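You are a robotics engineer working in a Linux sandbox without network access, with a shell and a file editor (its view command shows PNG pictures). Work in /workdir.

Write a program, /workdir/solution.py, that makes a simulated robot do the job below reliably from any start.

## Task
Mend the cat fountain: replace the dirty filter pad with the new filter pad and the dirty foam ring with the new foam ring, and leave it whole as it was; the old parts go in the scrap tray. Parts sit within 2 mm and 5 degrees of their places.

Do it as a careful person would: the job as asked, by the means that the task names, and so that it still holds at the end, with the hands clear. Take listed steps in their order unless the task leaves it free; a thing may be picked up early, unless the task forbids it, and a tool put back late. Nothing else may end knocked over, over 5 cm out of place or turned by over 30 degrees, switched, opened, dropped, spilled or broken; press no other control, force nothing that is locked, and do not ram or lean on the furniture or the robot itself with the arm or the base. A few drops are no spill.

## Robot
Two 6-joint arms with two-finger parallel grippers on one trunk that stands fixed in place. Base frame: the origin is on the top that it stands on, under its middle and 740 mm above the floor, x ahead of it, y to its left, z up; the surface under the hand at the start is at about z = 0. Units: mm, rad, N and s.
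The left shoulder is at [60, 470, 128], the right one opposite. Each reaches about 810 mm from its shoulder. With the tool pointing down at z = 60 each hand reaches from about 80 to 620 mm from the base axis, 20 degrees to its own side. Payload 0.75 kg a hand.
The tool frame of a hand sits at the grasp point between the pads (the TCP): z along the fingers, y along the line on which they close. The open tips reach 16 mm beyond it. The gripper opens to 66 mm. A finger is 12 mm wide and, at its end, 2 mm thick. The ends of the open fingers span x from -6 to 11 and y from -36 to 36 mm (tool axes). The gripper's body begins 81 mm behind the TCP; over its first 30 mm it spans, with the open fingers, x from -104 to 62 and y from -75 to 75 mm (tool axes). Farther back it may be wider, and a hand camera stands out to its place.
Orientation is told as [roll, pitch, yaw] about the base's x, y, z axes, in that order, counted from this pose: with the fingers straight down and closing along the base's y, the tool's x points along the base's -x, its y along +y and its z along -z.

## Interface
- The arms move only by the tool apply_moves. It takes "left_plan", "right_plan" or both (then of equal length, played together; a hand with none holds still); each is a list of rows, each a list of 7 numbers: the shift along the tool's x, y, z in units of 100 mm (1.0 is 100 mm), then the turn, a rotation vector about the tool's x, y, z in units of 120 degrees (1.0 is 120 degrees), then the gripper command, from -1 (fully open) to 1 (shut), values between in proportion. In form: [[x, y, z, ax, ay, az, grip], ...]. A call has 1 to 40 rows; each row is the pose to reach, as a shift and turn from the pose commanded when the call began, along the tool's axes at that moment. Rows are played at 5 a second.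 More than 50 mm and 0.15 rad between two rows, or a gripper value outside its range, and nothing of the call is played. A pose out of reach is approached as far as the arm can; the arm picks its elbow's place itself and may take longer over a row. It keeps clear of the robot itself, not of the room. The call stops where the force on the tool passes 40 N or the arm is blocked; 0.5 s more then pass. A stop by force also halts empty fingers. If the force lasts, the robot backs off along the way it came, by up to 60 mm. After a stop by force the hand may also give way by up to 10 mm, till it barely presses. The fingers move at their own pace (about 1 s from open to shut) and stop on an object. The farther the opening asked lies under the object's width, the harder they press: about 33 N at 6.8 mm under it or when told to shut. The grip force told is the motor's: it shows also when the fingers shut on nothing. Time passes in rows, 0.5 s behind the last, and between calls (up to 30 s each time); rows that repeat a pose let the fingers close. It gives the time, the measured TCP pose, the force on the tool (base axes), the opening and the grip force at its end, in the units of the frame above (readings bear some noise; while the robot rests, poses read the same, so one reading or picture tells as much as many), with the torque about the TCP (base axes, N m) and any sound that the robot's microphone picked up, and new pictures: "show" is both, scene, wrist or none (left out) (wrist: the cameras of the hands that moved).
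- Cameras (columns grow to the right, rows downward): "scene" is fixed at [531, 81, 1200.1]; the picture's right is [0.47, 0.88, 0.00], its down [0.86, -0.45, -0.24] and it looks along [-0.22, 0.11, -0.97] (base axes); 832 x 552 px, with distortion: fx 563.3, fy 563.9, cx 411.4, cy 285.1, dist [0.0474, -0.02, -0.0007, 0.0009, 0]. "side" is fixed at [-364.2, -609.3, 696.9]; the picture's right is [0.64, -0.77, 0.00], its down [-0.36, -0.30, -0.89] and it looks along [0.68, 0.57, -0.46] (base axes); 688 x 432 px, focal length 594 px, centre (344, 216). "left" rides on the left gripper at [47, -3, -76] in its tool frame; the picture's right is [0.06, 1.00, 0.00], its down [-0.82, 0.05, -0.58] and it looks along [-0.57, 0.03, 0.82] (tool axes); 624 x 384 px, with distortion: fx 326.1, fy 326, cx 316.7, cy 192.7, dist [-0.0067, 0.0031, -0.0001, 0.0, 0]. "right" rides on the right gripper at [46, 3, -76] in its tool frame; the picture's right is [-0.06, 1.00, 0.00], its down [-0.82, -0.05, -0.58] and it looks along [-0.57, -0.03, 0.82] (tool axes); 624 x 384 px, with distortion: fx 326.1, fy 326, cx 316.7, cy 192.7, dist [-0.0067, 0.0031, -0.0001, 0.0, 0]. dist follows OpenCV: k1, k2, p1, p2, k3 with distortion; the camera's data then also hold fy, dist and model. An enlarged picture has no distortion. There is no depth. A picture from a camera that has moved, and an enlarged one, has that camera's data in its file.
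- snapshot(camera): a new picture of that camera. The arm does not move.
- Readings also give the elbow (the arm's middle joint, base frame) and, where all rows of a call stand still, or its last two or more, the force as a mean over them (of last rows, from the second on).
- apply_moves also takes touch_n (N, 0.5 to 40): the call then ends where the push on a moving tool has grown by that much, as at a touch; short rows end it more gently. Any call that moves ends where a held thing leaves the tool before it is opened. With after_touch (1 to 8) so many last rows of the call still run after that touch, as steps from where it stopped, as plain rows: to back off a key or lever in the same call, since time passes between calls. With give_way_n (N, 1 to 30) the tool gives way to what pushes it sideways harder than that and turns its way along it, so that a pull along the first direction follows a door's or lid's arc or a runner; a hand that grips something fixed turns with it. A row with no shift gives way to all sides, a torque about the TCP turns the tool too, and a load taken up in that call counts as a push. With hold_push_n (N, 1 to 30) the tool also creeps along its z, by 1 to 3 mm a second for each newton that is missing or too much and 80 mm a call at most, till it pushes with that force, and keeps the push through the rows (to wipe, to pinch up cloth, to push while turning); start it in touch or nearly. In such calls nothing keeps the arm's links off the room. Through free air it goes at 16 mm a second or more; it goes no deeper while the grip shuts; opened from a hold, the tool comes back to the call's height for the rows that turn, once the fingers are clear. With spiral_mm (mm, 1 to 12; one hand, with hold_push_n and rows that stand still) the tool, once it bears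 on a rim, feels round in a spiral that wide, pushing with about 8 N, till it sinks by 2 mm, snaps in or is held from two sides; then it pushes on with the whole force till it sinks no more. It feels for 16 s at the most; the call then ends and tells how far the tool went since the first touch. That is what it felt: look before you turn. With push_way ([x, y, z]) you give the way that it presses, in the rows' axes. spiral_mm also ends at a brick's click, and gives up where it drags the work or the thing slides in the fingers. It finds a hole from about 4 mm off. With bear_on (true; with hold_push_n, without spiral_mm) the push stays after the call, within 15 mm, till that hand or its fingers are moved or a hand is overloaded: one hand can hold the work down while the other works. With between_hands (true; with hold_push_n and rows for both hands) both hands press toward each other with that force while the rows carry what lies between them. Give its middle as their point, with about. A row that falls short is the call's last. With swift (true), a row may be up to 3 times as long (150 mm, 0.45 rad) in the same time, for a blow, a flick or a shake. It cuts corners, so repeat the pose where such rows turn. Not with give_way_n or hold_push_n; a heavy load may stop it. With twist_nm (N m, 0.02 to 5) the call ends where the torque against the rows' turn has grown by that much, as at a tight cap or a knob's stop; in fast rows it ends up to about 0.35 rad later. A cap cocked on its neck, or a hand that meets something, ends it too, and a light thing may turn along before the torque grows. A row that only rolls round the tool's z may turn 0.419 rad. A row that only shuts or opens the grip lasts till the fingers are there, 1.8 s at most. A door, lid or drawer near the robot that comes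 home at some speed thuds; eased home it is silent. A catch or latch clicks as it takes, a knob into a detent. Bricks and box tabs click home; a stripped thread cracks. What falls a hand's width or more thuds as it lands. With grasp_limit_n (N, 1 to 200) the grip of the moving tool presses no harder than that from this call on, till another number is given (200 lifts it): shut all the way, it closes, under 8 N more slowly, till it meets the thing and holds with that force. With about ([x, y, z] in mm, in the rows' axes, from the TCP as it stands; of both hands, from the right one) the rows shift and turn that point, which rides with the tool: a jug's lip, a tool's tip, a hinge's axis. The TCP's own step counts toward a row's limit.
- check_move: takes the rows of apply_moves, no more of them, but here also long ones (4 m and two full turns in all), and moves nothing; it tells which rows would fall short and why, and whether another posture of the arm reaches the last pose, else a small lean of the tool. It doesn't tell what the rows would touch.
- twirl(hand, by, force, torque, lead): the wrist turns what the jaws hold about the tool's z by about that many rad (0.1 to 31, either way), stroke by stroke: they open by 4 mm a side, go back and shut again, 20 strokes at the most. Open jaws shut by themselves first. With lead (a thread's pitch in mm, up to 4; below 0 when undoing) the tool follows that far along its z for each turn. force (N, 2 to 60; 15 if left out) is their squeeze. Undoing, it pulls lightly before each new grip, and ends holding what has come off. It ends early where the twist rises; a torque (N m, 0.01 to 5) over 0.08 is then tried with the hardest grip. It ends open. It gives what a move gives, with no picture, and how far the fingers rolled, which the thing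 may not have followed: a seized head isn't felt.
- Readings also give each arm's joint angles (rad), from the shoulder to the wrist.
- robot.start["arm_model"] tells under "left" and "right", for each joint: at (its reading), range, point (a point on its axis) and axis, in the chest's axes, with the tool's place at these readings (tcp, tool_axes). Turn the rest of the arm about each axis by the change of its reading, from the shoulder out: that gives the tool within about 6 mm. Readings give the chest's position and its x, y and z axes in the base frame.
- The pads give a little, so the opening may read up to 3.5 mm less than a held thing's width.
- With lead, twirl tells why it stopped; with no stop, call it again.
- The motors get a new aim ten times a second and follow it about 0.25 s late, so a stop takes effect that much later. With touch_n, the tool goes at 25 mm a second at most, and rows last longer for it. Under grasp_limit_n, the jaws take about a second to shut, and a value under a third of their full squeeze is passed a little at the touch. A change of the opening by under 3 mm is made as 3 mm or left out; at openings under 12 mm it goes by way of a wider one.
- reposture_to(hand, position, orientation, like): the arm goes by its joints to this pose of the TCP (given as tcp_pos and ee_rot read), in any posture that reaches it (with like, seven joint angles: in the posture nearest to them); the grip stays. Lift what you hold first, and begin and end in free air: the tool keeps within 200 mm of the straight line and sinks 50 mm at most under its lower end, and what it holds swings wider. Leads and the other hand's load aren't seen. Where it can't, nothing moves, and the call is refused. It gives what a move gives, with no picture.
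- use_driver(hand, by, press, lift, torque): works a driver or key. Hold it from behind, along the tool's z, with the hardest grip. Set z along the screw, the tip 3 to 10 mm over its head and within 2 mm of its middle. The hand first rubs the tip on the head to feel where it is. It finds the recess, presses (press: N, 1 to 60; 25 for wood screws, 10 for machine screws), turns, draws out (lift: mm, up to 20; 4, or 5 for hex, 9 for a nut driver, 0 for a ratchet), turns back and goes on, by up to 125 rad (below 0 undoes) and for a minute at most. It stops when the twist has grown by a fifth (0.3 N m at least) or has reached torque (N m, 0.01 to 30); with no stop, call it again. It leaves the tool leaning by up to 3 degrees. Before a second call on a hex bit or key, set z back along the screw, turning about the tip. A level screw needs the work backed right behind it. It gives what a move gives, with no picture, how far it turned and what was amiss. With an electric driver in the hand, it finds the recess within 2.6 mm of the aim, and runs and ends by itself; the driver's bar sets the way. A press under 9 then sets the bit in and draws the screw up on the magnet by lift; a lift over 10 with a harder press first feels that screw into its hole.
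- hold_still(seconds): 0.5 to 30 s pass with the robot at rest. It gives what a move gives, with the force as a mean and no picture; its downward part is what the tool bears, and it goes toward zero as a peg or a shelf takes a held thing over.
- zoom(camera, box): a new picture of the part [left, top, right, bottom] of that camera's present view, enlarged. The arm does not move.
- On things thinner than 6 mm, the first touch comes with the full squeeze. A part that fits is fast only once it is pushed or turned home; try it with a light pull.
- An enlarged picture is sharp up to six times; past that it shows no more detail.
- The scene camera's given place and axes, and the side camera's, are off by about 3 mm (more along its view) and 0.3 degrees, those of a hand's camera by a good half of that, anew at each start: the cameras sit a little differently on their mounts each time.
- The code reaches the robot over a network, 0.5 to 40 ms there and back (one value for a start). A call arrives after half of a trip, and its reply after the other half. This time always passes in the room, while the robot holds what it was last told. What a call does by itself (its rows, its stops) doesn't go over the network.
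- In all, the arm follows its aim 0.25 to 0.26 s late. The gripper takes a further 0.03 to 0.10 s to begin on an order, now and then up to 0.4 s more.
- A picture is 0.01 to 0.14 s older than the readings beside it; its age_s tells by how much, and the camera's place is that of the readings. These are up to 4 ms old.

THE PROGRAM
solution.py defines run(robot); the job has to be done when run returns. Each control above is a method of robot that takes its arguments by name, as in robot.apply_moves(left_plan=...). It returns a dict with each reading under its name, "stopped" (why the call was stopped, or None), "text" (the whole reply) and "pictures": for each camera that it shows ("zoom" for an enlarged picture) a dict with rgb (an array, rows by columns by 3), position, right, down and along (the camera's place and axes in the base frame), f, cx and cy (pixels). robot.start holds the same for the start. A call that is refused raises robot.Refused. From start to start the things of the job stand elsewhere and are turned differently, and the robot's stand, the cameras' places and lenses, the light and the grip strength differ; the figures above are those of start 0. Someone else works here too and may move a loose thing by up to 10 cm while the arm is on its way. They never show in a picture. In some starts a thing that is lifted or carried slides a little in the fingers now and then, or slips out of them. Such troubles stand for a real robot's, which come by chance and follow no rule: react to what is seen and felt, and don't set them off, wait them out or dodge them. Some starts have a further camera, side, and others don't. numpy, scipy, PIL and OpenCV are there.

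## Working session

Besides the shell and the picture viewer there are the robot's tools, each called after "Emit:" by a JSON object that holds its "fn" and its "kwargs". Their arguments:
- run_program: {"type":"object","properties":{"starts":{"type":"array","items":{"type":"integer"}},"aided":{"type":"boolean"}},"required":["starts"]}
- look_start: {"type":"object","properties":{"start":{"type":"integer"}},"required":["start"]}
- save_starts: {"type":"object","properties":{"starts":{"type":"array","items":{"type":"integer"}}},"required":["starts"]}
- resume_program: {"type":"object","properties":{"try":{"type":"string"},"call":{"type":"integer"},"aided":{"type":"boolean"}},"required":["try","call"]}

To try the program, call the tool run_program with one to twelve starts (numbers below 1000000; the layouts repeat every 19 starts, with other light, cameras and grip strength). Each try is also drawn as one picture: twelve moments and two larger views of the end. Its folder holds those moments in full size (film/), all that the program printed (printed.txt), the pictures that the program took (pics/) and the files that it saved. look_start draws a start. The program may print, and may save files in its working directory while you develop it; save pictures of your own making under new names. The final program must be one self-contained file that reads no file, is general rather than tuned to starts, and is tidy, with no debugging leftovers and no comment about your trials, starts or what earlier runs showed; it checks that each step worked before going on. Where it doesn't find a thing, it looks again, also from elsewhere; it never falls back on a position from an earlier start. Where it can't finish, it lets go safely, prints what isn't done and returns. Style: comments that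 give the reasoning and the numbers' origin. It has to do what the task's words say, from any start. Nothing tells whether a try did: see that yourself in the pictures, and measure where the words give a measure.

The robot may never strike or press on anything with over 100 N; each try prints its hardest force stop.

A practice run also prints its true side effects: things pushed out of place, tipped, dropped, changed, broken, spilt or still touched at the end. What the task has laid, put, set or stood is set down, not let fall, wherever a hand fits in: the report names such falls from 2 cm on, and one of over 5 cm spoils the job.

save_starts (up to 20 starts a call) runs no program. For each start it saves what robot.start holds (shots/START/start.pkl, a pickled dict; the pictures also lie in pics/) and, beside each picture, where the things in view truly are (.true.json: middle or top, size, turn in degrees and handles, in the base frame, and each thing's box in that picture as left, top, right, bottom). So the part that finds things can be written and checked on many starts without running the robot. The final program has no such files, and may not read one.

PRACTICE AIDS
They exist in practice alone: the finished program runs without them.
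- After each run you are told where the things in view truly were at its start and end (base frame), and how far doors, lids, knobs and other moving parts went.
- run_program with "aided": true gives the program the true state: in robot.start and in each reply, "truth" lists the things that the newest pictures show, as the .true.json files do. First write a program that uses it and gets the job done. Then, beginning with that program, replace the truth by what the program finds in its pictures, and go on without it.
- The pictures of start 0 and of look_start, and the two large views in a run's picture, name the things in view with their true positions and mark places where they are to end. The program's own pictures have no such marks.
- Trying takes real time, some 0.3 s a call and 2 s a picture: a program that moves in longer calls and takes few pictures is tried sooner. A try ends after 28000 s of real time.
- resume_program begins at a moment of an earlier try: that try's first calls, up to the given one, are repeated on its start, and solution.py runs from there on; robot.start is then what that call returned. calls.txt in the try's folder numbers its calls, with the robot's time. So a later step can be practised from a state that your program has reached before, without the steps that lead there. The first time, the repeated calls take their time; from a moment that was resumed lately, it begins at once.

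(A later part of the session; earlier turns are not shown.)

```bash
cd /workdir && cat src/30_vision.py
```

```text
# ---------------------------------------------------------------- pictures

EDGE_FLOOR = 1.2        # the least step in tone per pixel that counts as an edge; grain stays below it


class View:
    """A picture with its camera. The camera's frame: x to the right, y down, z along the view."""

    def __init__(self, picture):
        self.rgb = np.ascontiguousarray(picture["rgb"], dtype=np.uint8)
        self.height, self.width = self.rgb.shape[:2]
        axes = np.column_stack([picture["right"], picture["down"], picture["along"]])
        self.camera = Pose(picture["position"], Rotation.from_matrix(axes).as_matrix())
        self.focal = np.array([picture["f"], picture.get("fy") or picture["f"]], float)
        self.centre = np.array([picture["cx"], picture["cy"]], float) - 0.5     # arrays count from pixel middles
        dist = picture.get("dist")
        self.dist = np.zeros(5) if dist is None else np.array(dist, float)
        self.hidden = np.zeros((self.height, self.width), np.uint8)     # where the fingers are
        self.joints = None                                              # a hand's picture: the arm's angles
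        # The square root evens out the contrast between dim and bright pictures and patches.
        tone = np.sqrt(self.rgb.astype(np.float32) + 8)
        self.tone = cv2.GaussianBlur(tone * (100 / tone.mean()), (0, 0), 0.8)
        self._edge_maps = None

    def project(self, points):
        local = (np.asarray(points, float) - self.camera.p) @ self.camera.R
        depth = np.maximum(local[..., 2], 1.0)
        x, y = np.clip(local[..., 0] / depth, -1.5, 1.5), np.clip(local[..., 1] / depth, -1.5, 1.5)
        k1, k2, p1, p2, k3 = self.dist
        rr = x * x + y * y
        gain = 1 + rr * (k1 + rr * (k2 + rr * k3))
        bent = np.stack([x * gain + 2 * p1 * x * y + p2 * (rr + 2 * x * x),
                         y * gain + p1 * (rr + 2 * y * y) + 2 * p2 * x * y], -1)
        return self.centre + self.focal * bent

    def ray(self, pixel):
        """The unit vector through this pixel."""
        bent = ((np.asarray(pixel, float) - self.centre) / self.focal).reshape(1, 1, 2)
        way = self.camera.R @ np.append(cv2.undistortPoints(bent, np.eye(3), self.dist), 1)
        return way / norm(way)

    def on_level(self, pixel, z):
        """Where the ray through this pixel meets the level z."""
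        ray = self.ray(pixel)
        return self.camera.p + ray * (z - self.camera.p[2]) / min(ray[2], -0.05)

    def scale(self, point):
        """Pixels per mm at this point."""
        return self.focal[0] / max(norm(point - self.camera.p), 1.0)

    def shows(self, pixels, margin=2):
        u, v = pixels[..., 0], pixels[..., 1]
        inside = (u > margin) & (u < self.width - 1 - margin) & (v > margin) & (v < self.height - 1 - margin)
        column = np.clip(u, 0, self.width - 1).astype(int)
        row = np.clip(v, 0, self.height - 1).astype(int)
        return inside & (self.hidden[row, column] == 0)

    @staticmethod
    def sample(image, pixels):
        grid = np.asarray(pixels, np.float32).reshape(-1, pixels.shape[-2], 2)
        values = cv2.remap(image, grid, None, cv2.INTER_LINEAR, borderMode=cv2.BORDER_REPLICATE)
        return values.reshape(pixels.shape[:-1] + image.shape[2:])

    def edge_maps(self):
        """For 8 directions: near 1 beside an edge that runs across it, near 0 on a plain surface."""
        if self._edge_maps is None:
            dx = cv2.Sobel(self.tone, cv2.CV_32F, 1, 0, scale=1 / 8)
            dy = cv2.Sobel(self.tone, cv2.CV_32F, 0, 1, scale=1 / 8)
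            xx, xy, yy = (dx * dx).sum(2), (dx * dy).sum(2), (dy * dy).sum(2)
            power = xx + yy
            knee = max(6 * float(np.median(power)), 2.0)        # most of a picture is plain: the median is grain
            maps = []
            for angle in np.arange(8) * math.pi / 4:
                aligned = ((xx - yy) * math.cos(angle) + 2 * xy * math.sin(angle)) / (power + 1e-6)
                strength = np.maximum(aligned, 0) ** 2 * power / (power + knee)
                strength[self.hidden > 0] = 0
                maps.append(cv2.GaussianBlur(strength.astype(np.float32), (0, 0), 1.2))
            self._edge_maps = np.stack(maps)
        return self._edge_maps


class Shape:
    """A turned body. outline: its section as (radius, height) corners. circles: the edges that show well, as
    (radius, height), or as (radius, height, rounding) for the outer (+) or inner (-) contour of a rounded lip.
    walls: (radius, from, to) of cylinders whose flanks show. marks: further edges as (points, tangents), which
    come round again after a turn by period."""

    def __init__(self, outline=(), circles=(), walls=(), marks=None, period=None):
        self.outline = list(outline)
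        self.faces = list(zip(self.outline, self.outline[1:] + self.outline[:1]))
        self.circles, self.walls, self.marks, self.period = list(circles), list(walls), marks, period
        self.radius = max((r for r, _ in outline), default=0)
        self.height = max((z for _, z in outline), default=0)
        self.skin = np.concatenate([np.zeros((0, 3))] + [         # points all over it, 4 mm apart
            circle(r, z, math.ceil(r * math.pi / 2) + 1)[0] for a, b in self.faces
            for r, z in np.linspace(a, b, math.ceil(math.dist(a, b) / 4), endpoint=False)])

    def edges(self, eye):
        """Points and tangents of the edges as seen from eye (all in the shape's frame)."""
        edges = [] if self.marks is None else [self.marks]
        for radius, z, *rounding in self.circles:
            points, tangents = circle(radius, z, int(np.clip(3 * radius, 24, 150)))
            if rounding:
                across = np.cross(tangents, eye - points)
                points += rounding[0] * across / np.linalg.norm(across, axis=1, keepdims=True)
            edges.append((points, tangents))
        aside = math.hypot(eye[0], eye[1])
        for radius, low, high in self.walls:
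            if aside > 1.5 * radius:
                for side in (1, -1):
                    flank = (radius + 0.02) * heading(math.atan2(eye[1], eye[0]) + side * math.acos(radius / aside))
                    edges.append(segment(flank + low * UP, flank + high * UP, int((high - low) / 2)))
        return joined(edges)

    def hides(self, points, eye):
        """Which points have this body between them and the eye (all in the shape's frame)."""
        way = eye - points
        way = way / np.linalg.norm(way, axis=1, keepdims=True)
        hidden = np.zeros(len(points), bool)
        pp, pw, ww = [(a[:, :2] * b[:, :2]).sum(1) for a, b in ((points, points), (points, way), (way, way))]
        with np.errstate(all="ignore"):
            for (r0, z0), (r1, z1) in self.faces:       # t > 0.8 mm: an edge is not hidden by its own faces
                if z0 == z1:
                    t = (z0 - points[:, 2]) / way[:, 2]
                    radius = np.sqrt(pp + 2 * t * pw + t * t * ww)
                    hidden |= (t > 0.8) & (radius > min(r0, r1)) & (radius < max(r0, r1))
                elif r0 or r1:
                    slope = (r1 - r0) / (z1 - z0)
                    radius, growth = r0 + slope * (points[:, 2] - z0), slope * way[:, 2]
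                    a, b, c = ww - growth ** 2, pw - radius * growth, pp - radius ** 2
                    root = np.sqrt(b * b - a * c)
                    for t in ((-b - root) / a, (-b + root) / a):
                        z = points[:, 2] + t * way[:, 2]
                        hidden |= (t > 0.8) & (z > min(z0, z1)) & (z < max(z0, z1))
        return hidden


class Sighting:
    """A fitted pose. count: how many edge points were found; share: their part of those in view. weight: the
    inverse covariance of (shift, turn) about the pose, in base axes."""

    def __init__(self, pose, share=0.0, count=0, weight=None):
        self.pose, self.share, self.count, self.weight = pose, share, count, weight

    @property
    def merit(self):
        return self.share ** 2 * self.count


class Model:
    """What is looked for: a rigid group of (shape, pose in the group), and the (shape, pose) that may hide it."""

    def __init__(self, bodies, others=()):
        self.bodies, self.others = list(bodies), list(others)
        self.period = max(shape.period or 0 for shape, _ in self.bodies)
        self.middle = float(np.mean([place.p[2] + shape.height / 2 for shape, place in self.bodies]))

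    def visible_edges(self, view, pose):
        edges = []
        for shape, place in self.bodies:
            points, tangents = shape.edges((pose * place).inverse().carry(view.camera.p))
            edges.append((place.carry(points), tangents @ place.R.T))
        points, tangents = joined(edges)
        keep = view.shows(view.project(pose.carry(points)))
        for shape, place in [(shape, pose * place) for shape, place in self.bodies] + self.others:
            back = place.inverse()
            keep[keep] = ~shape.hides(back.carry(pose.carry(points[keep])), back.carry(view.camera.p))
        return points[keep], tangents[keep]


def pixels_and_normals(view, pose, points, tangents):
    pixels = view.project(pose.carry(points))
    along = view.project(pose.carry(points + 0.1 * tangents)) - pixels
    along /= np.linalg.norm(along, axis=-1, keepdims=True) + 1e-9
    return pixels, np.stack([along[..., 1], -along[..., 0]], -1)


def edge_score(view, pixels, normals):
    """How well the picture's edges lie along each set of pixels (the last but one axis), 0 to 1."""
    kind = np.round(np.arctan2(normals[..., 1], normals[..., 0]) / (math.pi / 8)).astype(int) % 8
    column = np.clip(np.round(pixels[..., 0]), 0, view.width - 1).astype(int)
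    row = np.clip(np.round(pixels[..., 1]), 0, view.height - 1).astype(int)
    return view.edge_maps()[kind, row, column].mean(-1)


def edge_candidates(view, pixels, normals, reach):
    """Along each normal: the offsets of the picture's edges and their strengths (0 where there is none)."""
    steps = np.arange(-reach - 1, reach + 1.01, 0.5)
    line = pixels[:, None] + steps[None, :, None] * normals[:, None]
    profile = view.sample(view.tone, line)
    slope = np.linalg.norm(profile[:, 2:] - profile[:, :-2], axis=2)
    before, middle, after = slope[:, :-2], slope[:, 1:-1], slope[:, 2:]
    offsets = steps[2:-2] + 0.25 * np.clip((before - after) / (before - 2 * middle + after - 1e-6), -1, 1)
    peak = (middle > before) & (middle >= after) & (middle > EDGE_FLOOR) & view.shows(line[:, 2:-2], 1)
    return offsets, np.where(peak, middle, 0)


def spread(across, height, tilt, yaw=10):
    """How far off a guess may be: standard deviations in mm and degrees."""
    return np.array([across, across, height, tilt * DEG, tilt * DEG, yaw * DEG])


def fit(view, model, guess, doubt, blur=4.0):
    """Pulls the model's edges onto the picture's, from a guess that is up to blur pixels off."""
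    pose, prior = guess, np.diag(1 / doubt ** 2)
    widths = [blur]
    while widths[-1] > 0.8:
        widths.append(max(widths[-1] * 0.6, 0.8))
    for width in widths + [0.8]:
        points, tangents = model.visible_edges(view, pose)
        if len(points) < 20:
            return Sighting(guess)
        start, normals = pixels_and_normals(view, pose, points, tangents)
        offsets, strengths = edge_candidates(view, start, normals, math.ceil(2.5 * width) + 1)
        rows = np.arange(len(points))
        for _ in range(4):
            world = pose.carry(points)
            pixels = view.project(world)
            gaps = offsets - ((pixels - start) * normals).sum(1)[:, None]
            best = (np.sqrt(strengths) * np.exp(-0.5 * (gaps / width) ** 2)).argmax(1)
            gap, strength = gaps[rows, best], strengths[rows, best]
            # The errors of neighbouring points go together, so each counts as if it were 2 pixels wide.
            trust = strength / (strength + 2 * EDGE_FLOOR) / (1 + (gap / width) ** 2) ** 2 / 2 ** 2
            slide = np.column_stack([((view.project(world + 0.01 * axis) - pixels) * normals).sum(1) / 0.01
                                     for axis in np.eye(3)])
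            jacobian = np.hstack([slide, np.cross(world - pose.p, slide)])
            weight = (jacobian.T * trust) @ jacobian
            away = np.r_[pose.p - guess.p, turn_vector(pose.R @ guess.R.T)]
            step = np.linalg.solve(weight + prior, (jacobian.T * trust) @ gap - prior @ away)
            pose = Pose(pose.p + step[:3], turn(step[3:]) @ pose.R)
    found = (strength > 0) & (np.abs(gap) < 0.9)
    return Sighting(pose, float(found.mean()), int(found.sum()), weight)


def best_spin(view, model, pose):
    """The turn about the model's own axis at which its marks lie best on the picture's edges."""
    points, tangents = model.visible_edges(view, pose)
    if not model.period or len(points) < 20:
        return pose
    poses = [pose.spun(angle) for angle in np.linspace(-0.5, 0.5, 31) * model.period]
    return max(poses, key=lambda spun: edge_score(view, *pixels_and_normals(view, spun, points, tangents)))


def slid(view, model, pose, reach, keep):
    """Slides the model's image by up to reach mm. Gives the best few (score, ray to its middle)."""
    points, tangents = model.visible_edges(view, pose)
    if len(points) < 20:
        return []
    thin = max(1, len(points) // 150)
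    pixels, normals = pixels_and_normals(view, pose, points[::thin], tangents[::thin])
    middle = pose.at(model.middle)
    span = reach * view.scale(middle)
    line = np.linspace(-span, span, 2 * int(np.clip(span / 1.5, 1, 40)) + 1)
    shifts = np.stack(np.meshgrid(line, line), -1)
    scores = edge_score(view, pixels + shifts[:, :, None], normals).astype(np.float32)
    scores *= min(1, len(points) / 60)                  # a few points fit anywhere
    peaks = scores >= cv2.dilate(scores, np.ones((5, 5), np.uint8))
    best = sorted(zip(scores[peaks].tolist(), shifts[peaks].tolist()), reverse=True)[:keep]
    return [(score, view.ray(view.project(middle) + shift)) for score, shift in best]


def search(view, model, guess, doubt, reach, depths=(0,), spins=1, tries=3):
    """Looks within reach mm of the guess, at these depths along the view and so many turns about its axis."""
    toward = guess.at(model.middle) - view.camera.p
    distance, toward = norm(toward), toward / norm(toward)
    found = []
    for depth, spin in itertools.product(depths, np.arange(spins if model.period else 1) / spins):
        pose = guess.moved(depth * toward).spun(wrap(spin, 1) * model.period)
        for score, ray in slid(view, model, pose, reach, tries):
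            found.append((score, pose, ray, distance + depth))
    best = Sighting(guess)
    for _, pose, ray, distance in sorted(found, key=lambda item: -item[0])[:tries]:
        starts = [pose.moved((ray - toward) * distance)]
        if doubt[3] > 3 * DEG:                          # the image may as well be off because the camera is askew
            swing = turn_between(toward, ray)
            starts.append(Pose(view.camera.p + swing @ (pose.p - view.camera.p), swing @ pose.R))
        for start in starts:
            best = max(best, fit(view, model, start, doubt), key=lambda seen: seen.merit)
    if best.count and model.period:
        again = fit(view, model, best_spin(view, model, best.pose), doubt, blur=2.5)
        best = max(best, again, key=lambda seen: seen.merit)
    return best
```

```bash
cd /workdir && cat src/35_parts.py src/50_table.py
```

```text
# ---------------------------------------------------------------- the things of the job
# All sizes are in mm and were measured by fitting these shapes to pictures from many sides.

TUBE_TOP = 138.0        # everything is threaded on the pump's riser tube, whose top is chamfered

BOWL = Shape([(0, 0), (84.7, 0), (84.7, 79), (83.7, 79.7), (80.7, 79.7), (79.7, 79), (79.5, 64), (74, 64), (70, 6),
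              (15, 6), (15, 41.7), (6, 41.7), (6, 134), (4.3, TUBE_TOP), (0, TUBE_TOP)],
             [(83.7, 78.7, 1.3), (80.7, 78.7, -1.3), (73.9, 64), (6, 41.7), (4.3, TUBE_TOP)], [(6, 41.7, 134)])
RING = Shape([(16.3, 0), (25.5, 0), (25.5, 26), (16.3, 26)],
             [(25.5, 0), (25.5, 26), (16.3, 26), (16.3, 0)], [(25.5, 0, 26)])
CAGE = Shape([(27, 0), (29.8, 0), (29.8, 37.2), (12, 37.2), (12, 50.6), (7, 50.6), (7, 35), (27, 35)],
             [(29.8, 0), (29.8, 37.2), (12, 37.2), (12, 50.6), (7, 50.6)], [(29.8, 0, 37.2), (12, 37.2, 50.6)])
DOME = Shape([(78, 0), (78, 6), (85, 6), (85, 8), (20, 30.5), (14, 30.5), (14, 48), (7, 48), (7, 28)],
             [(85, 8), (20, 30.5), (14, 48), (7, 48)], [(14, 30.5, 48)])


def holder_shape():
    """White on white shows badly, so the three rings of holes in its floor do much of the work."""
    rim, along = circle(2, 3, 6)
    holes = [repeated((rim + [radius, 0, 0], along), count) for radius, count in ((28, 12), (44.3, 24), (60.7, 24))]
    return Shape([(7, 0), (77.4, 0), (77.4, 9.2), (74.3, 9.2), (74.3, 3), (13.5, 3), (13.5, 32.3), (12, 34), (7, 34)],
                 [(77.4, 0), (77.4, 9.2), (74.3, 9.2), (13.5, 32.3), (7, 34)], [(13.5, 3, 32.3)],
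                 joined(holes), 30 * DEG)


def pad_shape(spoke, rim):
    """Half a spoke's width and the rim's inner radius as they show: against white, their flanks add to them."""
    sides = joined([segment((24, y, 7.5), (63, y, 7.5), 10) for y in (spoke, -spoke)])
    return Shape([(14.3, 0), (69, 0), (69, 7.5), (rim, 7.5), (rim, 7), (20.9, 7), (20.9, 20.5), (14.3, 20.5)],
                 [(69, 0), (69, 7.5), (rim, 7.5), (20.9, 7), (20.9, 20.5), (14.3, 20.5)], (),
                 repeated(sides, 6), 60 * DEG)


def flower_shape():
    """Six petals of radius 13, 14 from the axis; the notches between them lie on the y axis."""
    points, tangents = circle(13, 27, 36)
    free = points[:, 0] > 13 * math.cos(60 * DEG)
    return Shape([(0, 0), (11.5, 0), (11.5, 18), (23, 21), (23, 27), (9, 27), (9, 29.7), (0, 33)],
                 [(9, 29.7), (9, 27), (11.5, 0)], [(11.5, 0, 18)],
                 repeated((points[free] + [14, 0, 0], tangents[free]), 6), 60 * DEG)


def tray_shape():
    """The straight stretches of its rim, 250 by 170 and 30 high, with x along it; its corners are rounded."""
    shape = Shape(marks=repeated(joined([segment((-100, 85, 30), (100, 85, 30), 50),
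                                         segment((125, -60, 30), (125, 60, 30), 30)]), 2))
    x, y = np.mgrid[-125:126:2.5, -85:86:2.5].reshape(2, -1)
    shape.skin = np.column_stack([x, y, np.where((np.abs(x) > 121) | (np.abs(y) > 81), 30, 0)])
    shape.radius, shape.height = 125, 30
    return shape


TRAY_FLOOR = 4.0

_labels = itertools.count()


class Thing:
    """pose: where it was last seen. label: names that stay in one place, for the arms' calibration."""

    def __init__(self, name, shape):
        self.name, self.shape = name, shape
        self.pose, self.label = None, None
        self.touched()

    def touched(self):
        self.label = next(_labels)


class Part(Thing):
    """seat: the height of its foot in the fountain. pinch, width: the height at which it is gripped and its width
    there. gates: heights of its foot at which it enters a close fit on the way down. patch: (radius, height) of a
    surface that tells by its colour whether it is a dirty one. lean, force: of the hand that grips it."""

    def __init__(self, name, shape, seat, pinch, width, gates=(), patch=None, dirty=False, lean=0.0, force=15):
        super().__init__(name, shape)
        self.seat, self.pinch, self.width, self.gates = seat, pinch, width, gates
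        self.patch, self.dirty, self.lean, self.force = patch, dirty, lean, force
        self.home_yaw = None        # its turn in the fountain at the start

    def looks_right(self, view, pose):
        """Old and new parts differ in colour alone. (R - B) / (R + B) is about 0.35 on the brown ones, and under
        0.1 on white or blue in any light."""
        if self.patch is None:
            return True
        pixels = view.project(pose.carry(circle(*self.patch, 40)[0]))
        pixels = pixels[view.shows(pixels)]
        if len(pixels) < 5:
            return True
        red, _, blue = view.sample(view.rgb, pixels).astype(float).T
        return (np.median((red - blue) / (red + blue + 1)) > 0.2) == self.dirty


def ring_part(name, dirty):
    # The tube stands 95 mm above the ring and would hit the body of an upright hand, 81 mm behind the TCP. Leaning
    # by 20 degrees lets it pass on the far side, while the camera still clears the bowl's rim. Foam is held gently.
    return Part(name, RING, 17, 18, 51, (TUBE_TOP, 42), (21, 26), dirty, lean=20 * DEG, force=6)


def pad_part(name, dirty):
    shape = pad_shape(1.25, 66) if dirty else pad_shape(1.7, 65.4)
    return Part(name, shape, 67.5, 17.5, 42, (TUBE_TOP, 98), (45, 7), dirty)


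# ---------------------------------------------------------------- the table

def disc(radius):
    return cv2.getStructuringElement(cv2.MORPH_ELLIPSE, (2 * int(radius) + 1,) * 2)


class Table:
    """A map of the top in cells of 5 mm: where it has been seen bare, and how high things stand on it."""

    CELL = 5.0
    CORNER = np.array([-200.0, -700.0])

    def __init__(self, shoulders):
        self.points = np.stack(np.mgrid[-200:760:self.CELL, -700:900:self.CELL, 0:1], -1)[:, :, 0]
        self.bare = np.zeros(self.points.shape[:2], bool)
        self.light = np.zeros_like(self.bare)       # seen as something else, but not as the black robot
        self.robot = np.zeros(self.bare.shape, np.float32)
        # The trunk with its foot, and each arm's base with its plate, as (middle, radius, height).
        stands = [((0, 0), 55, 110), ((0, 0), 30, 600)]
        stands += [(shoulder, *size) for shoulder in shoulders for size in ((100, 25), (65, 200))]
        for middle, radius, height in stands:
            self.robot = np.maximum(self.robot, height * (self.distances(middle) < radius), dtype=np.float32)

    def distances(self, point):
        return np.linalg.norm(self.points[..., :2] - np.asarray(point)[:2], axis=-1)

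    def cells(self, points):
        index = np.round((np.asarray(points)[..., :2] - self.CORNER) / self.CELL).astype(int)
        index = np.clip(index, 0, np.array(self.bare.shape) - 1)
        return index[..., 0], index[..., 1]

    def colours(self, view, z=0.0):
        """The picture laid flat on the level z: red, green, blue, and where it shows anything."""
        points = self.points + z * UP
        pixels = view.project(points)
        rays = points - view.camera.p
        steep = -rays[..., 2] > 0.45 * np.linalg.norm(rays, axis=-1)
        shown = view.shows(pixels) & steep & (rays @ view.camera.R[:, 2] > 0)
        return (*np.moveaxis(view.sample(cv2.blur(view.rgb, (3, 3)), pixels).astype(float), -1, 0), shown)

    def take_in(self, view):
        """The top is green: by this measure about 0.2, and 0.08 where it shines; the floor stays under 0.05."""
        red, green, blue, shown = self.colours(view)
        bare = (green > np.maximum(red, blue)) & (2 * green - red - blue > 0.065 * (red + green + blue + 1))
        self.bare |= cv2.morphologyEx((bare & shown).astype(np.uint8), cv2.MORPH_OPEN, disc(2)) > 0
        self.light |= shown & ~bare & (red + green + blue > 220)

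    def lies_under(self, thing):
        self.bare |= self.distances(thing.pose.p) < thing.shape.radius + 10

    def heights(self, things, margin):
        """How high things stand, each grown sideways by margin mm."""
        # A large light patch ahead is the leaflet: it leans back, rising by 1.4 mm a mm to 265.
        patch = (self.light & ~self.bare & (self.points[..., 0] > 150)).astype(np.uint8)
        patch = cv2.morphologyEx(cv2.morphologyEx(patch, cv2.MORPH_CLOSE, disc(3)), cv2.MORPH_OPEN, disc(6))
        heights = np.maximum(self.robot, patch * np.minimum(1.4 * self.CELL * np.cumsum(patch, axis=0), 270),
                             dtype=np.float32)
        for thing in things:
            points = thing.pose.carry(thing.shape.skin)
            np.maximum.at(heights, self.cells(points), points[:, 2])
        return cv2.dilate(heights, disc(margin / self.CELL))

    def clearance(self, points, heights):
        """The least height of these points above what stands beneath them."""
        return float((points[:, 2] - heights[self.cells(points)]).min())

    def room(self, things):
        """For each cell, the radius of the bare circle round it."""
        free = self.bare & (self.heights(things, 0) == 0)
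        for thing in things:
            free[self.cells(thing.pose.carry(thing.shape.skin))] = False
        return self.CELL * cv2.distanceTransform(np.pad(free, 1).astype(np.uint8), cv2.DIST_L2, 5)[1:-1, 1:-1]

    def tray_in(self, view):
        """A first guess at the tray's pose from the largest red patch."""
        red, green, blue, shown = self.colours(view, 20)
        patch = (shown & (red > 1.8 * np.maximum(green, blue)) & (red > 35)).astype(np.uint8)
        outlines = cv2.findContours(patch, cv2.RETR_EXTERNAL, cv2.CHAIN_APPROX_NONE)[0]
        largest = max(outlines, key=cv2.contourArea, default=None)
        if largest is None or cv2.contourArea(largest) * self.CELL ** 2 < 0.4 * 250 * 170:
            return None
        corners = cv2.boxPoints(cv2.minAreaRect(largest))[:, ::-1] * self.CELL + self.CORNER
        side = max(corners[1] - corners[0], corners[2] - corners[1], key=norm)
        return standing(corners.mean(0), 0, math.atan2(side[1], side[0]))

    def scan(self, view, model, level, keep=4):
        """The likeliest places for the model, which stands as the pose level does, anywhere in the picture."""
        tile = 0.1 * view.camera.p[2]       # within a tile, its image only shifts
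        found = []
        for x, y in itertools.product(np.arange(-50, 650, tile), np.arange(-450, 850, tile)):
            pose = level.moved([x, y, 0])
            middle = pose.at(model.middle)
            if view.shows(view.project(middle), -0.5 * tile * view.scale(middle)):
                for spin in np.arange(4 if model.period else 1) / 4 * model.period:
                    spun = pose.spun(spin)
                    for score, ray in slid(view, model, spun, 0.75 * tile, 1):
                        there = view.camera.p + ray * (middle[2] - view.camera.p[2]) / min(ray[2], -0.05)
                        found.append((score, spun.moved(there - middle)))
        best = []
        for _, pose in sorted(found, key=lambda item: -item[0]):
            if len(best) < keep and all(apart(pose.p, other.p) > 15 for other in best):
                best.append(pose)
        return best
```

```bash
cd /workdir && cat src/40_arm.py
```

```text
# ---------------------------------------------------------------- the arms
# Link sizes and ranges are those of robot.start["arm_model"], written as one chain that serves both arms:
# base about z, shoulder and elbow about y, wrist about x, y and x.

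UPPER_ARM = np.array([59.55, 0.0, 300.0])
FOREARM, WRIST = 300.0, 199.7
WRIST_TO_TOOL = np.array([[0.0, 0, 1], [0, 1, 0], [-1, 0, 0]])
LOWEST = np.array([-2.95, -1.75, -1.2, -2.9, 0.15, -2.9])       # the ranges, less a margin; the elbow never quite
HIGHEST = np.array([2.95, 1.17, 1.48, 2.9, 2.14, 2.9])          # straightens, and the wrist stays bent
FULL_OPENING = 66.0
PINCH = np.array([2.5, 0.0, 8.0])       # the middle of the fingertips' flat faces, in the tool's frame

# A finger, with y counted from its gripping face: the hulls of its blade and its carriage, and three edges near its tip.
FINGER_HULLS = [[(-2.5, 0, 16), (8, 0, 16), (8, 4.5, 16), (-2.5, 4.5, 16), (19, 5, -33), (19, 24, -33), (-27, 6, -58),
                 (-27, 26, -58), (19, 6, -58), (19, 26, -58)],
                list(itertools.product((-27, 27), (13, 42), (-50, -62))) + [(19, 10, -35), (19, 24, -35)]]
FINGER_EDGES = [((-2, 0.2, 15), (-14, 3.4, -20), 20), ((-1, 0.15, 16), (7, 0.15, 16), 6),
                ((7.85, 4.5, 15.3), (15.15, 18, -19), 20)]


def on_both_fingers(points, opening):
    points = np.array(points, float) + [0, opening / 2, 0]
    return points, points * [1, -1, 1]


def chain(q):
    """The tool's place (from the shoulder) and axes at the angles q; q may be an array of postures."""
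    upper = turn_z(q[..., 0]) @ turn_y(q[..., 1])
    fore = upper @ turn_y(q[..., 2])
    hand = fore @ turn_x(q[..., 3]) @ turn_y(q[..., 4]) @ turn_x(q[..., 5])
    return upper @ UPPER_ARM + FOREARM * fore[..., 0] + WRIST * hand[..., 0], hand @ WRIST_TO_TOOL


def unchain(pose):
    """The angles that put the tool at this pose (from the shoulder), elbow up. Too far a pose gives a straight arm."""
    wrist = pose.at(-WRIST)
    upper, span = norm(UPPER_ARM), norm(wrist)
    lift = math.atan2(wrist[2], math.hypot(wrist[0], wrist[1]))
    at_shoulder = math.acos(np.clip((upper ** 2 + span ** 2 - FOREARM ** 2) / (2 * upper * span), -1, 1))
    at_wrist = math.acos(np.clip((FOREARM ** 2 + span ** 2 - upper ** 2) / (2 * FOREARM * span), -1, 1))
    base, fore = math.atan2(wrist[1], wrist[0]), at_wrist - lift
    shoulder = math.atan2(UPPER_ARM[2], UPPER_ARM[0]) - lift - at_shoulder
    rest = (turn_z(base) @ turn_y(fore)).T @ pose.R @ WRIST_TO_TOOL.T
    return np.array([base, shoulder, fore - shoulder, math.atan2(rest[1, 0], -rest[2, 0]),
                     math.acos(np.clip(rest[0, 0], -1, 1)), math.atan2(rest[0, 1], rest[0, 2])])


def hand_axes(yaw, lean=0.0):
    """The fingers point down, and by lean toward yaw; the camera is then on the near side."""
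    return turn_z(yaw) @ turn_y(-lean) @ TOOL_DOWN


class Calibration:
    """The hand truly lies several degrees from where it is read. Errors in the joints' zeros and in the seats of the
    base and the tool explain that to about 0.3 mm. They are solved from all that the hand's camera has seen: each
    thing stands upright at a known height, and stays in one place as long as it bears the same label."""

    DOUBT = np.r_[np.array([2, 1, 1, 4, 4, 3]) * DEG, 6, 6, 4, 0.6 * DEG, 0.6 * DEG, 3, 3, 4, [0.4 * DEG] * 3]
    NOISE = np.diag(spread(0.15, 0.3, 0.1)[:5] ** 2)    # what the model leaves unexplained in any sighting
    MISFIT = 30         # a true sighting adds about 5 to the sum of squares

    def __init__(self, shoulder):
        self.shoulder = shoulder
        self.errors = np.zeros(len(self.DOUBT))
        self.records = []       # (joints, the thing's pose in the tool's frame, whitening, label, height)
        self.anchors = {}       # label: where the scene camera saw it; that ties the arm's frame to the scene's
        self.places = {}        # label: solved place
        self.cost = 0.0

    def frames(self, errors):
        return (Pose(self.shoulder + errors[6:9], turn([errors[9], errors[10], 0])),
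                Pose(errors[11:14], turn(errors[14:])))

    def tool(self, q):
        base, seat = self.frames(self.errors)
        return base * Pose(*chain(q + self.errors[:6])) * seat

    def joints(self, tool):
        base, seat = self.frames(self.errors)
        return unchain(base.inverse() * tool * seat.inverse()) - self.errors[:6]

    def add(self, q, seen, label, height):
        """Takes the sighting in, unless it contradicts the earlier ones. Tells whether it did."""
        doubt = np.linalg.inv(seen.weight + np.diag(1 / spread(100, 100, 50, 50) ** 2))[:5, :5] + self.NOISE
        record = (q, self.tool(q).inverse() * seen.pose, np.linalg.cholesky(np.linalg.inv(doubt)).T, label, height)
        errors, places, cost = self.solve(self.records + [record], {label: seen.pose.p[:2], **self.places})
        if cost > self.cost + self.MISFIT:
            return False
        self.records.append(record)
        self.errors, self.places, self.cost = errors, places, cost
        return True

    def solve(self, records, places):
        q, poses, whitening, labels, heights = zip(*records)
        q, whitening = np.array(q), np.array(whitening)
        names = list(places)
        which = np.array([names.index(label) for label in labels])
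        anchored = [i for i, name in enumerate(names) if name in self.anchors]
        anchors = np.array([self.anchors[names[i]] for i in anchored]).reshape(-1, 2)
        feet, axes = np.array([pose.p for pose in poses]), np.array([pose.R[:, 2] for pose in poses])
        count = len(self.DOUBT)

        def misfits(unknowns):
            errors, spots = unknowns[:count] * self.DOUBT, unknowns[count:].reshape(-1, 2)
            base, seat = self.frames(errors)
            p, R = chain(q + errors[:6])
            foot = base.carry(p + np.einsum("nij,nj->ni", R, seat.carry(feet)))
            axis = np.einsum("nij,nj->ni", R, axes @ seat.R.T) @ base.R.T
            off = np.column_stack([foot[:, :2] - spots[which], foot[:, 2] - heights, -axis[:, 1], axis[:, 0]])
            # The scene camera is good to 4 mm. Its pull levels off, as the thing may have been moved since.
            pull = (spots[anchored] - anchors) / 4
            pull /= np.sqrt(1 + (pull ** 2).sum(1, keepdims=True) / 12)
            return np.concatenate([np.einsum("nij,nj->ni", whitening, off).ravel(), unknowns[:count], pull.ravel()])

        unknowns = np.r_[self.errors / self.DOUBT, np.ravel(list(places.values()))]
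        for _ in range(6):
            now = misfits(unknowns)
            slopes = np.column_stack([(misfits(unknowns + 1e-4 * unit) - now) / 1e-4
                                      for unit in np.eye(len(unknowns))])
            step = np.linalg.solve(slopes.T @ slopes + 1e-4 * np.eye(len(unknowns)), -slopes.T @ now)
            unknowns += step
            if np.abs(step).max() < 0.02:
                break
        spots = unknowns[count:].reshape(-1, 2)
        return unknowns[:count] * self.DOUBT, dict(zip(names, spots)), float((misfits(unknowns) ** 2).sum())


class Link:
    """The robot, with its latest readings."""

    def __init__(self, robot):
        self.robot, self.readings = robot, robot.start

    def call(self, control, **arguments):
        reply = getattr(self.robot, control)(**arguments)
        if "left_tcp_pos" in reply:
            self.readings = reply
        return reply


def eased(length, stride):
    """Fractions of a way, one for each row: a brisk start and a slow arrival, since a joint that comes in fast
    overshoots into its friction band."""
    marks, left = [], length
    while left > 0.3:
        left -= min(stride, 4 + 1.5 * (length - left), 0.7 + 0.4 * left)
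        marks.append(1 - max(left, 0) / length)
    return marks[:-1] + [1.0]


class Arm:
    """Moves the true hand. Friction leaves each joint short of its command by an angle that depends on the way it
    turns, so each command leads by that angle, which is learnt from the moves through free air."""

    BAND = np.array([0.15, 0.9, 0.3, 0.1, 0.2, 0.12]) * DEG     # typical half widths of the friction bands
    SAG = np.array([0.0, -0.5, -0.3, 0.0, 0.0, 0.0]) * DEG      # and their typical middles
    STILL = np.array([0.02, 0.08, 0.04, 0.04, 0.04, 0.1]) * DEG     # not worth moving for: 0.5 mm at the most

    def __init__(self, link, side):
        self.link, self.side = link, side
        start = link.robot.start
        self.shoulder = np.round(np.add(start["chest position"], start["arm_model"][side]["point"][1]))
        self.calibration = Calibration(self.shoulder)
        self.lead = {1: self.SAG + self.BAND, -1: self.SAG - self.BAND}
        self.aim = self.joints()            # the posture that is commanded
        self.opening, self.force_limit = FULL_OPENING, None
        self.held, self.grip = None, None   # the part in the fingers and its pose in the tool's frame
        self.mount = self.read_pose().inverse() * View(start["pictures"][side]).camera     # in the tool's frame

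    def reading(self, name):
        return np.array(self.link.readings[f"{self.side}_{name}"], float)

    def read_pose(self):
        return Pose(self.reading("tcp_pos"), Rotation.from_euler("xyz", self.reading("ee_rot")).as_matrix() @ TOOL_DOWN)

    def joints(self):
        return unchain(self.read_pose().moved(-self.shoulder))

    def pose(self):
        return self.calibration.tool(self.joints())

    def bearing(self, point):
        return math.atan2(point[1] - self.shoulder[1], point[0] - self.shoulder[0])

    def reaches(self, pose):
        q = self.calibration.joints(pose)
        # With the wrist nearer than 110 mm to the base's axis, the hand comes too close to its own arm.
        return bool(np.all((q > LOWEST) & (q < HIGHEST))) and apart(pose.at(-WRIST), self.shoulder) > 110

    def take_command(self):
        """Rows count from the commanded pose, which is not reported. This makes it the pose that is read."""
        self.aim = self.joints()
        self.link.call("reposture_to", hand=self.side, position=self.reading("tcp_pos").tolist(),
                       orientation=self.reading("ee_rot").tolist(), like=self.reading("joint angles").tolist())

    def play(self, commands, **options):
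        """Sends postures as rows, in calls of 40. Gives the reason if the robot stopped."""
        for first in range(0, len(commands), 40):
            origin = Pose(*chain(self.aim)).inverse()
            rows = []
            for q in commands[first:first + 40]:
                step = origin * Pose(*chain(q))
                rows.append([*(step.p / 100).tolist(), *(turn_vector(step.R) / (120 * DEG)).tolist(),
                             1 - 2 * self.opening / FULL_OPENING])
            stopped = self.link.call("apply_moves", **{f"{self.side}_plan": rows}, **options)["stopped"]
            self.aim = self.joints() if stopped else q
            if stopped:
                return stopped
        return None

    def follow(self, poses, free=True):
        """Leads the hand through these poses, one a row. free: it will touch nothing on the way."""
        farthest = self.joints()
        lead = np.clip(self.aim - farthest, self.lead[-1], self.lead[1])
        way, commands = np.zeros(6), []
        for pose in poses:
            q = self.calibration.joints(pose)
            gone = q - farthest
            moving = (np.abs(gone) > self.STILL) | (gone * way > 0)
            way[moving], farthest[moving] = np.sign(gone[moving]), q[moving]
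            lead = np.select([way > 0, way < 0], [self.lead[1], self.lead[-1]], lead)
            commands.append(q + lead)
        stopped = self.play(commands + commands[-1:])
        if stopped:
            raise Setback(f"the {self.side} arm was stopped: {stopped}")
        if free:
            self.learn(way, q - self.joints())

    def learn(self, way, short):
        """Part of a miss is laid to the band's width and part to its middle, which the other way shares."""
        short = np.clip(short, -self.BAND - 0.2 * DEG, self.BAND + 0.2 * DEG)
        for sign in (1, -1):
            self.lead[sign] = self.lead[sign] + np.select([way == sign, way == -sign], [0.7, 0.3]) * short
        middle = (self.lead[1] + self.lead[-1]) / 2
        half = np.clip((self.lead[1] - self.lead[-1]) / 2, 0.2 * self.BAND, 2.5 * self.BAND)
        self.lead = {1: middle + half, -1: middle - half}

    def line(self, goal, stride=20.0, free=True):
        """Straight to the goal, at up to stride mm a row; a radian of turn counts as 250 mm."""
        start = self.pose()
        swing = turn_vector(goal.R @ start.R.T)
        length = max(norm(goal.p - start.p), 250 * norm(swing))
        self.follow([Pose(start.p + t * (goal.p - start.p), turn(t * swing) @ start.R)
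                     for t in eased(length, stride)], free)

    def settle(self, goal, point=PINCH, across=0.6, height=1.5):
        """Corrects until this point of the tool's frame is that near to where the goal has it."""
        for _ in range(4):
            off = self.pose().carry(point) - goal.carry(point)
            if norm(off[:2]) < across and abs(off[2]) < height:
                return
            self.line(goal)

    def set_fingers(self, opening, force=None):
        """Gives the opening that the fingers come to."""
        self.opening = float(np.clip(opening, 0, FULL_OPENING))
        options = {} if force in (None, self.force_limit) else {"grasp_limit_n": force}
        self.force_limit = force or self.force_limit
        self.play([self.aim] * 2, **options)
        return float(self.reading("width"))

    def picture(self):
        return View(self.link.call("snapshot", camera=self.side)["pictures"][self.side])

    def look(self):
        """A picture from the hand, with the camera where it truly is and the fingers masked out."""
        view = self.picture()
        view.joints = self.joints()
        for hull in FINGER_HULLS:
            for corners in on_both_fingers(hull, self.reading("width")):
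                local = self.mount.inverse().carry(corners)
                pixels = view.centre + view.focal * local[:, :2] / local[:, 2:]
                cv2.fillConvexPoly(view.hidden, cv2.convexHull(np.round(pixels).astype(np.int32)), 1)
        view.hidden = cv2.dilate(view.hidden, np.ones((7, 7), np.uint8))
        return self.placed(view)

    def placed(self, view):
        view.camera = self.calibration.tool(view.joints) * self.mount
        return view

    def find_fingers(self):
        """The camera sits up to 4 mm off on its mount. The open fingers in its picture tell how."""
        view = self.picture()
        view.camera = self.mount
        edges = [segment(a, b, count) for *ends, count in FINGER_EDGES for a, b in on_both_fingers(ends, FULL_OPENING)]
        seen = search(view, Model([(Shape(marks=joined(edges)), Pose())]), Pose(), spread(3, 3, 0.2, 0.2), 5,
                      depths=(-4, -2, 0, 2, 4))
        if seen.share > 0.7:
            self.mount = seen.pose.inverse() * self.mount

    def skin(self, opening):
        """Points all over the hand and what it holds, in the tool's frame, for keeping clear of things."""
        blade = [(x, y, z) for z in np.linspace(16, -58, 9) for x in np.linspace(-2.5, 8, 3) + np.array([-0.34, 0, 0.22])
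                 * (16 - z) for y in (0, 4.5 + 0.4 * (16 - z))]
        carriage = list(itertools.product((-27, 0, 27), (13, 28, 42), (-50,)))
        body = itertools.product(np.linspace(-104, 62, 12), np.linspace(-75, 75, 11), (-81, -111))
        camera = itertools.product((47, 58, 70), (-15, 0, 15), (-74, -98))
        points = [*on_both_fingers(blade + carriage, opening), list(body), list(camera)]
        if self.held:
            points.append(self.grip.carry(self.held.shape.skin[::5]))
        return np.concatenate(points)

    def arc(self, start, goal, pull):
        """A way round the shoulder, drawn in by pull mm at its middle, as a function of 0 to 1."""
        ends = []
        for pose in (start, goal):
            bearing, yaw = self.bearing(pose.p), Pose(R=pose.R @ TOOL_DOWN).yaw
            slant = turn_vector(turn_z(-yaw) @ pose.R @ TOOL_DOWN)
            ends.append(np.r_[bearing, apart(pose.p, self.shoulder), pose.p[2], bearing + wrap(yaw - bearing), slant])

        def pose_at(t):
            bearing, radius, z, yaw, *slant = ends[0] + t * (ends[1] - ends[0])
            place = self.shoulder + (radius - pull * math.sin(math.pi * t)) * heading(bearing)
            return Pose([place[0], place[1], z], turn_z(yaw) @ turn(slant) @ TOOL_DOWN)
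        return pose_at
```

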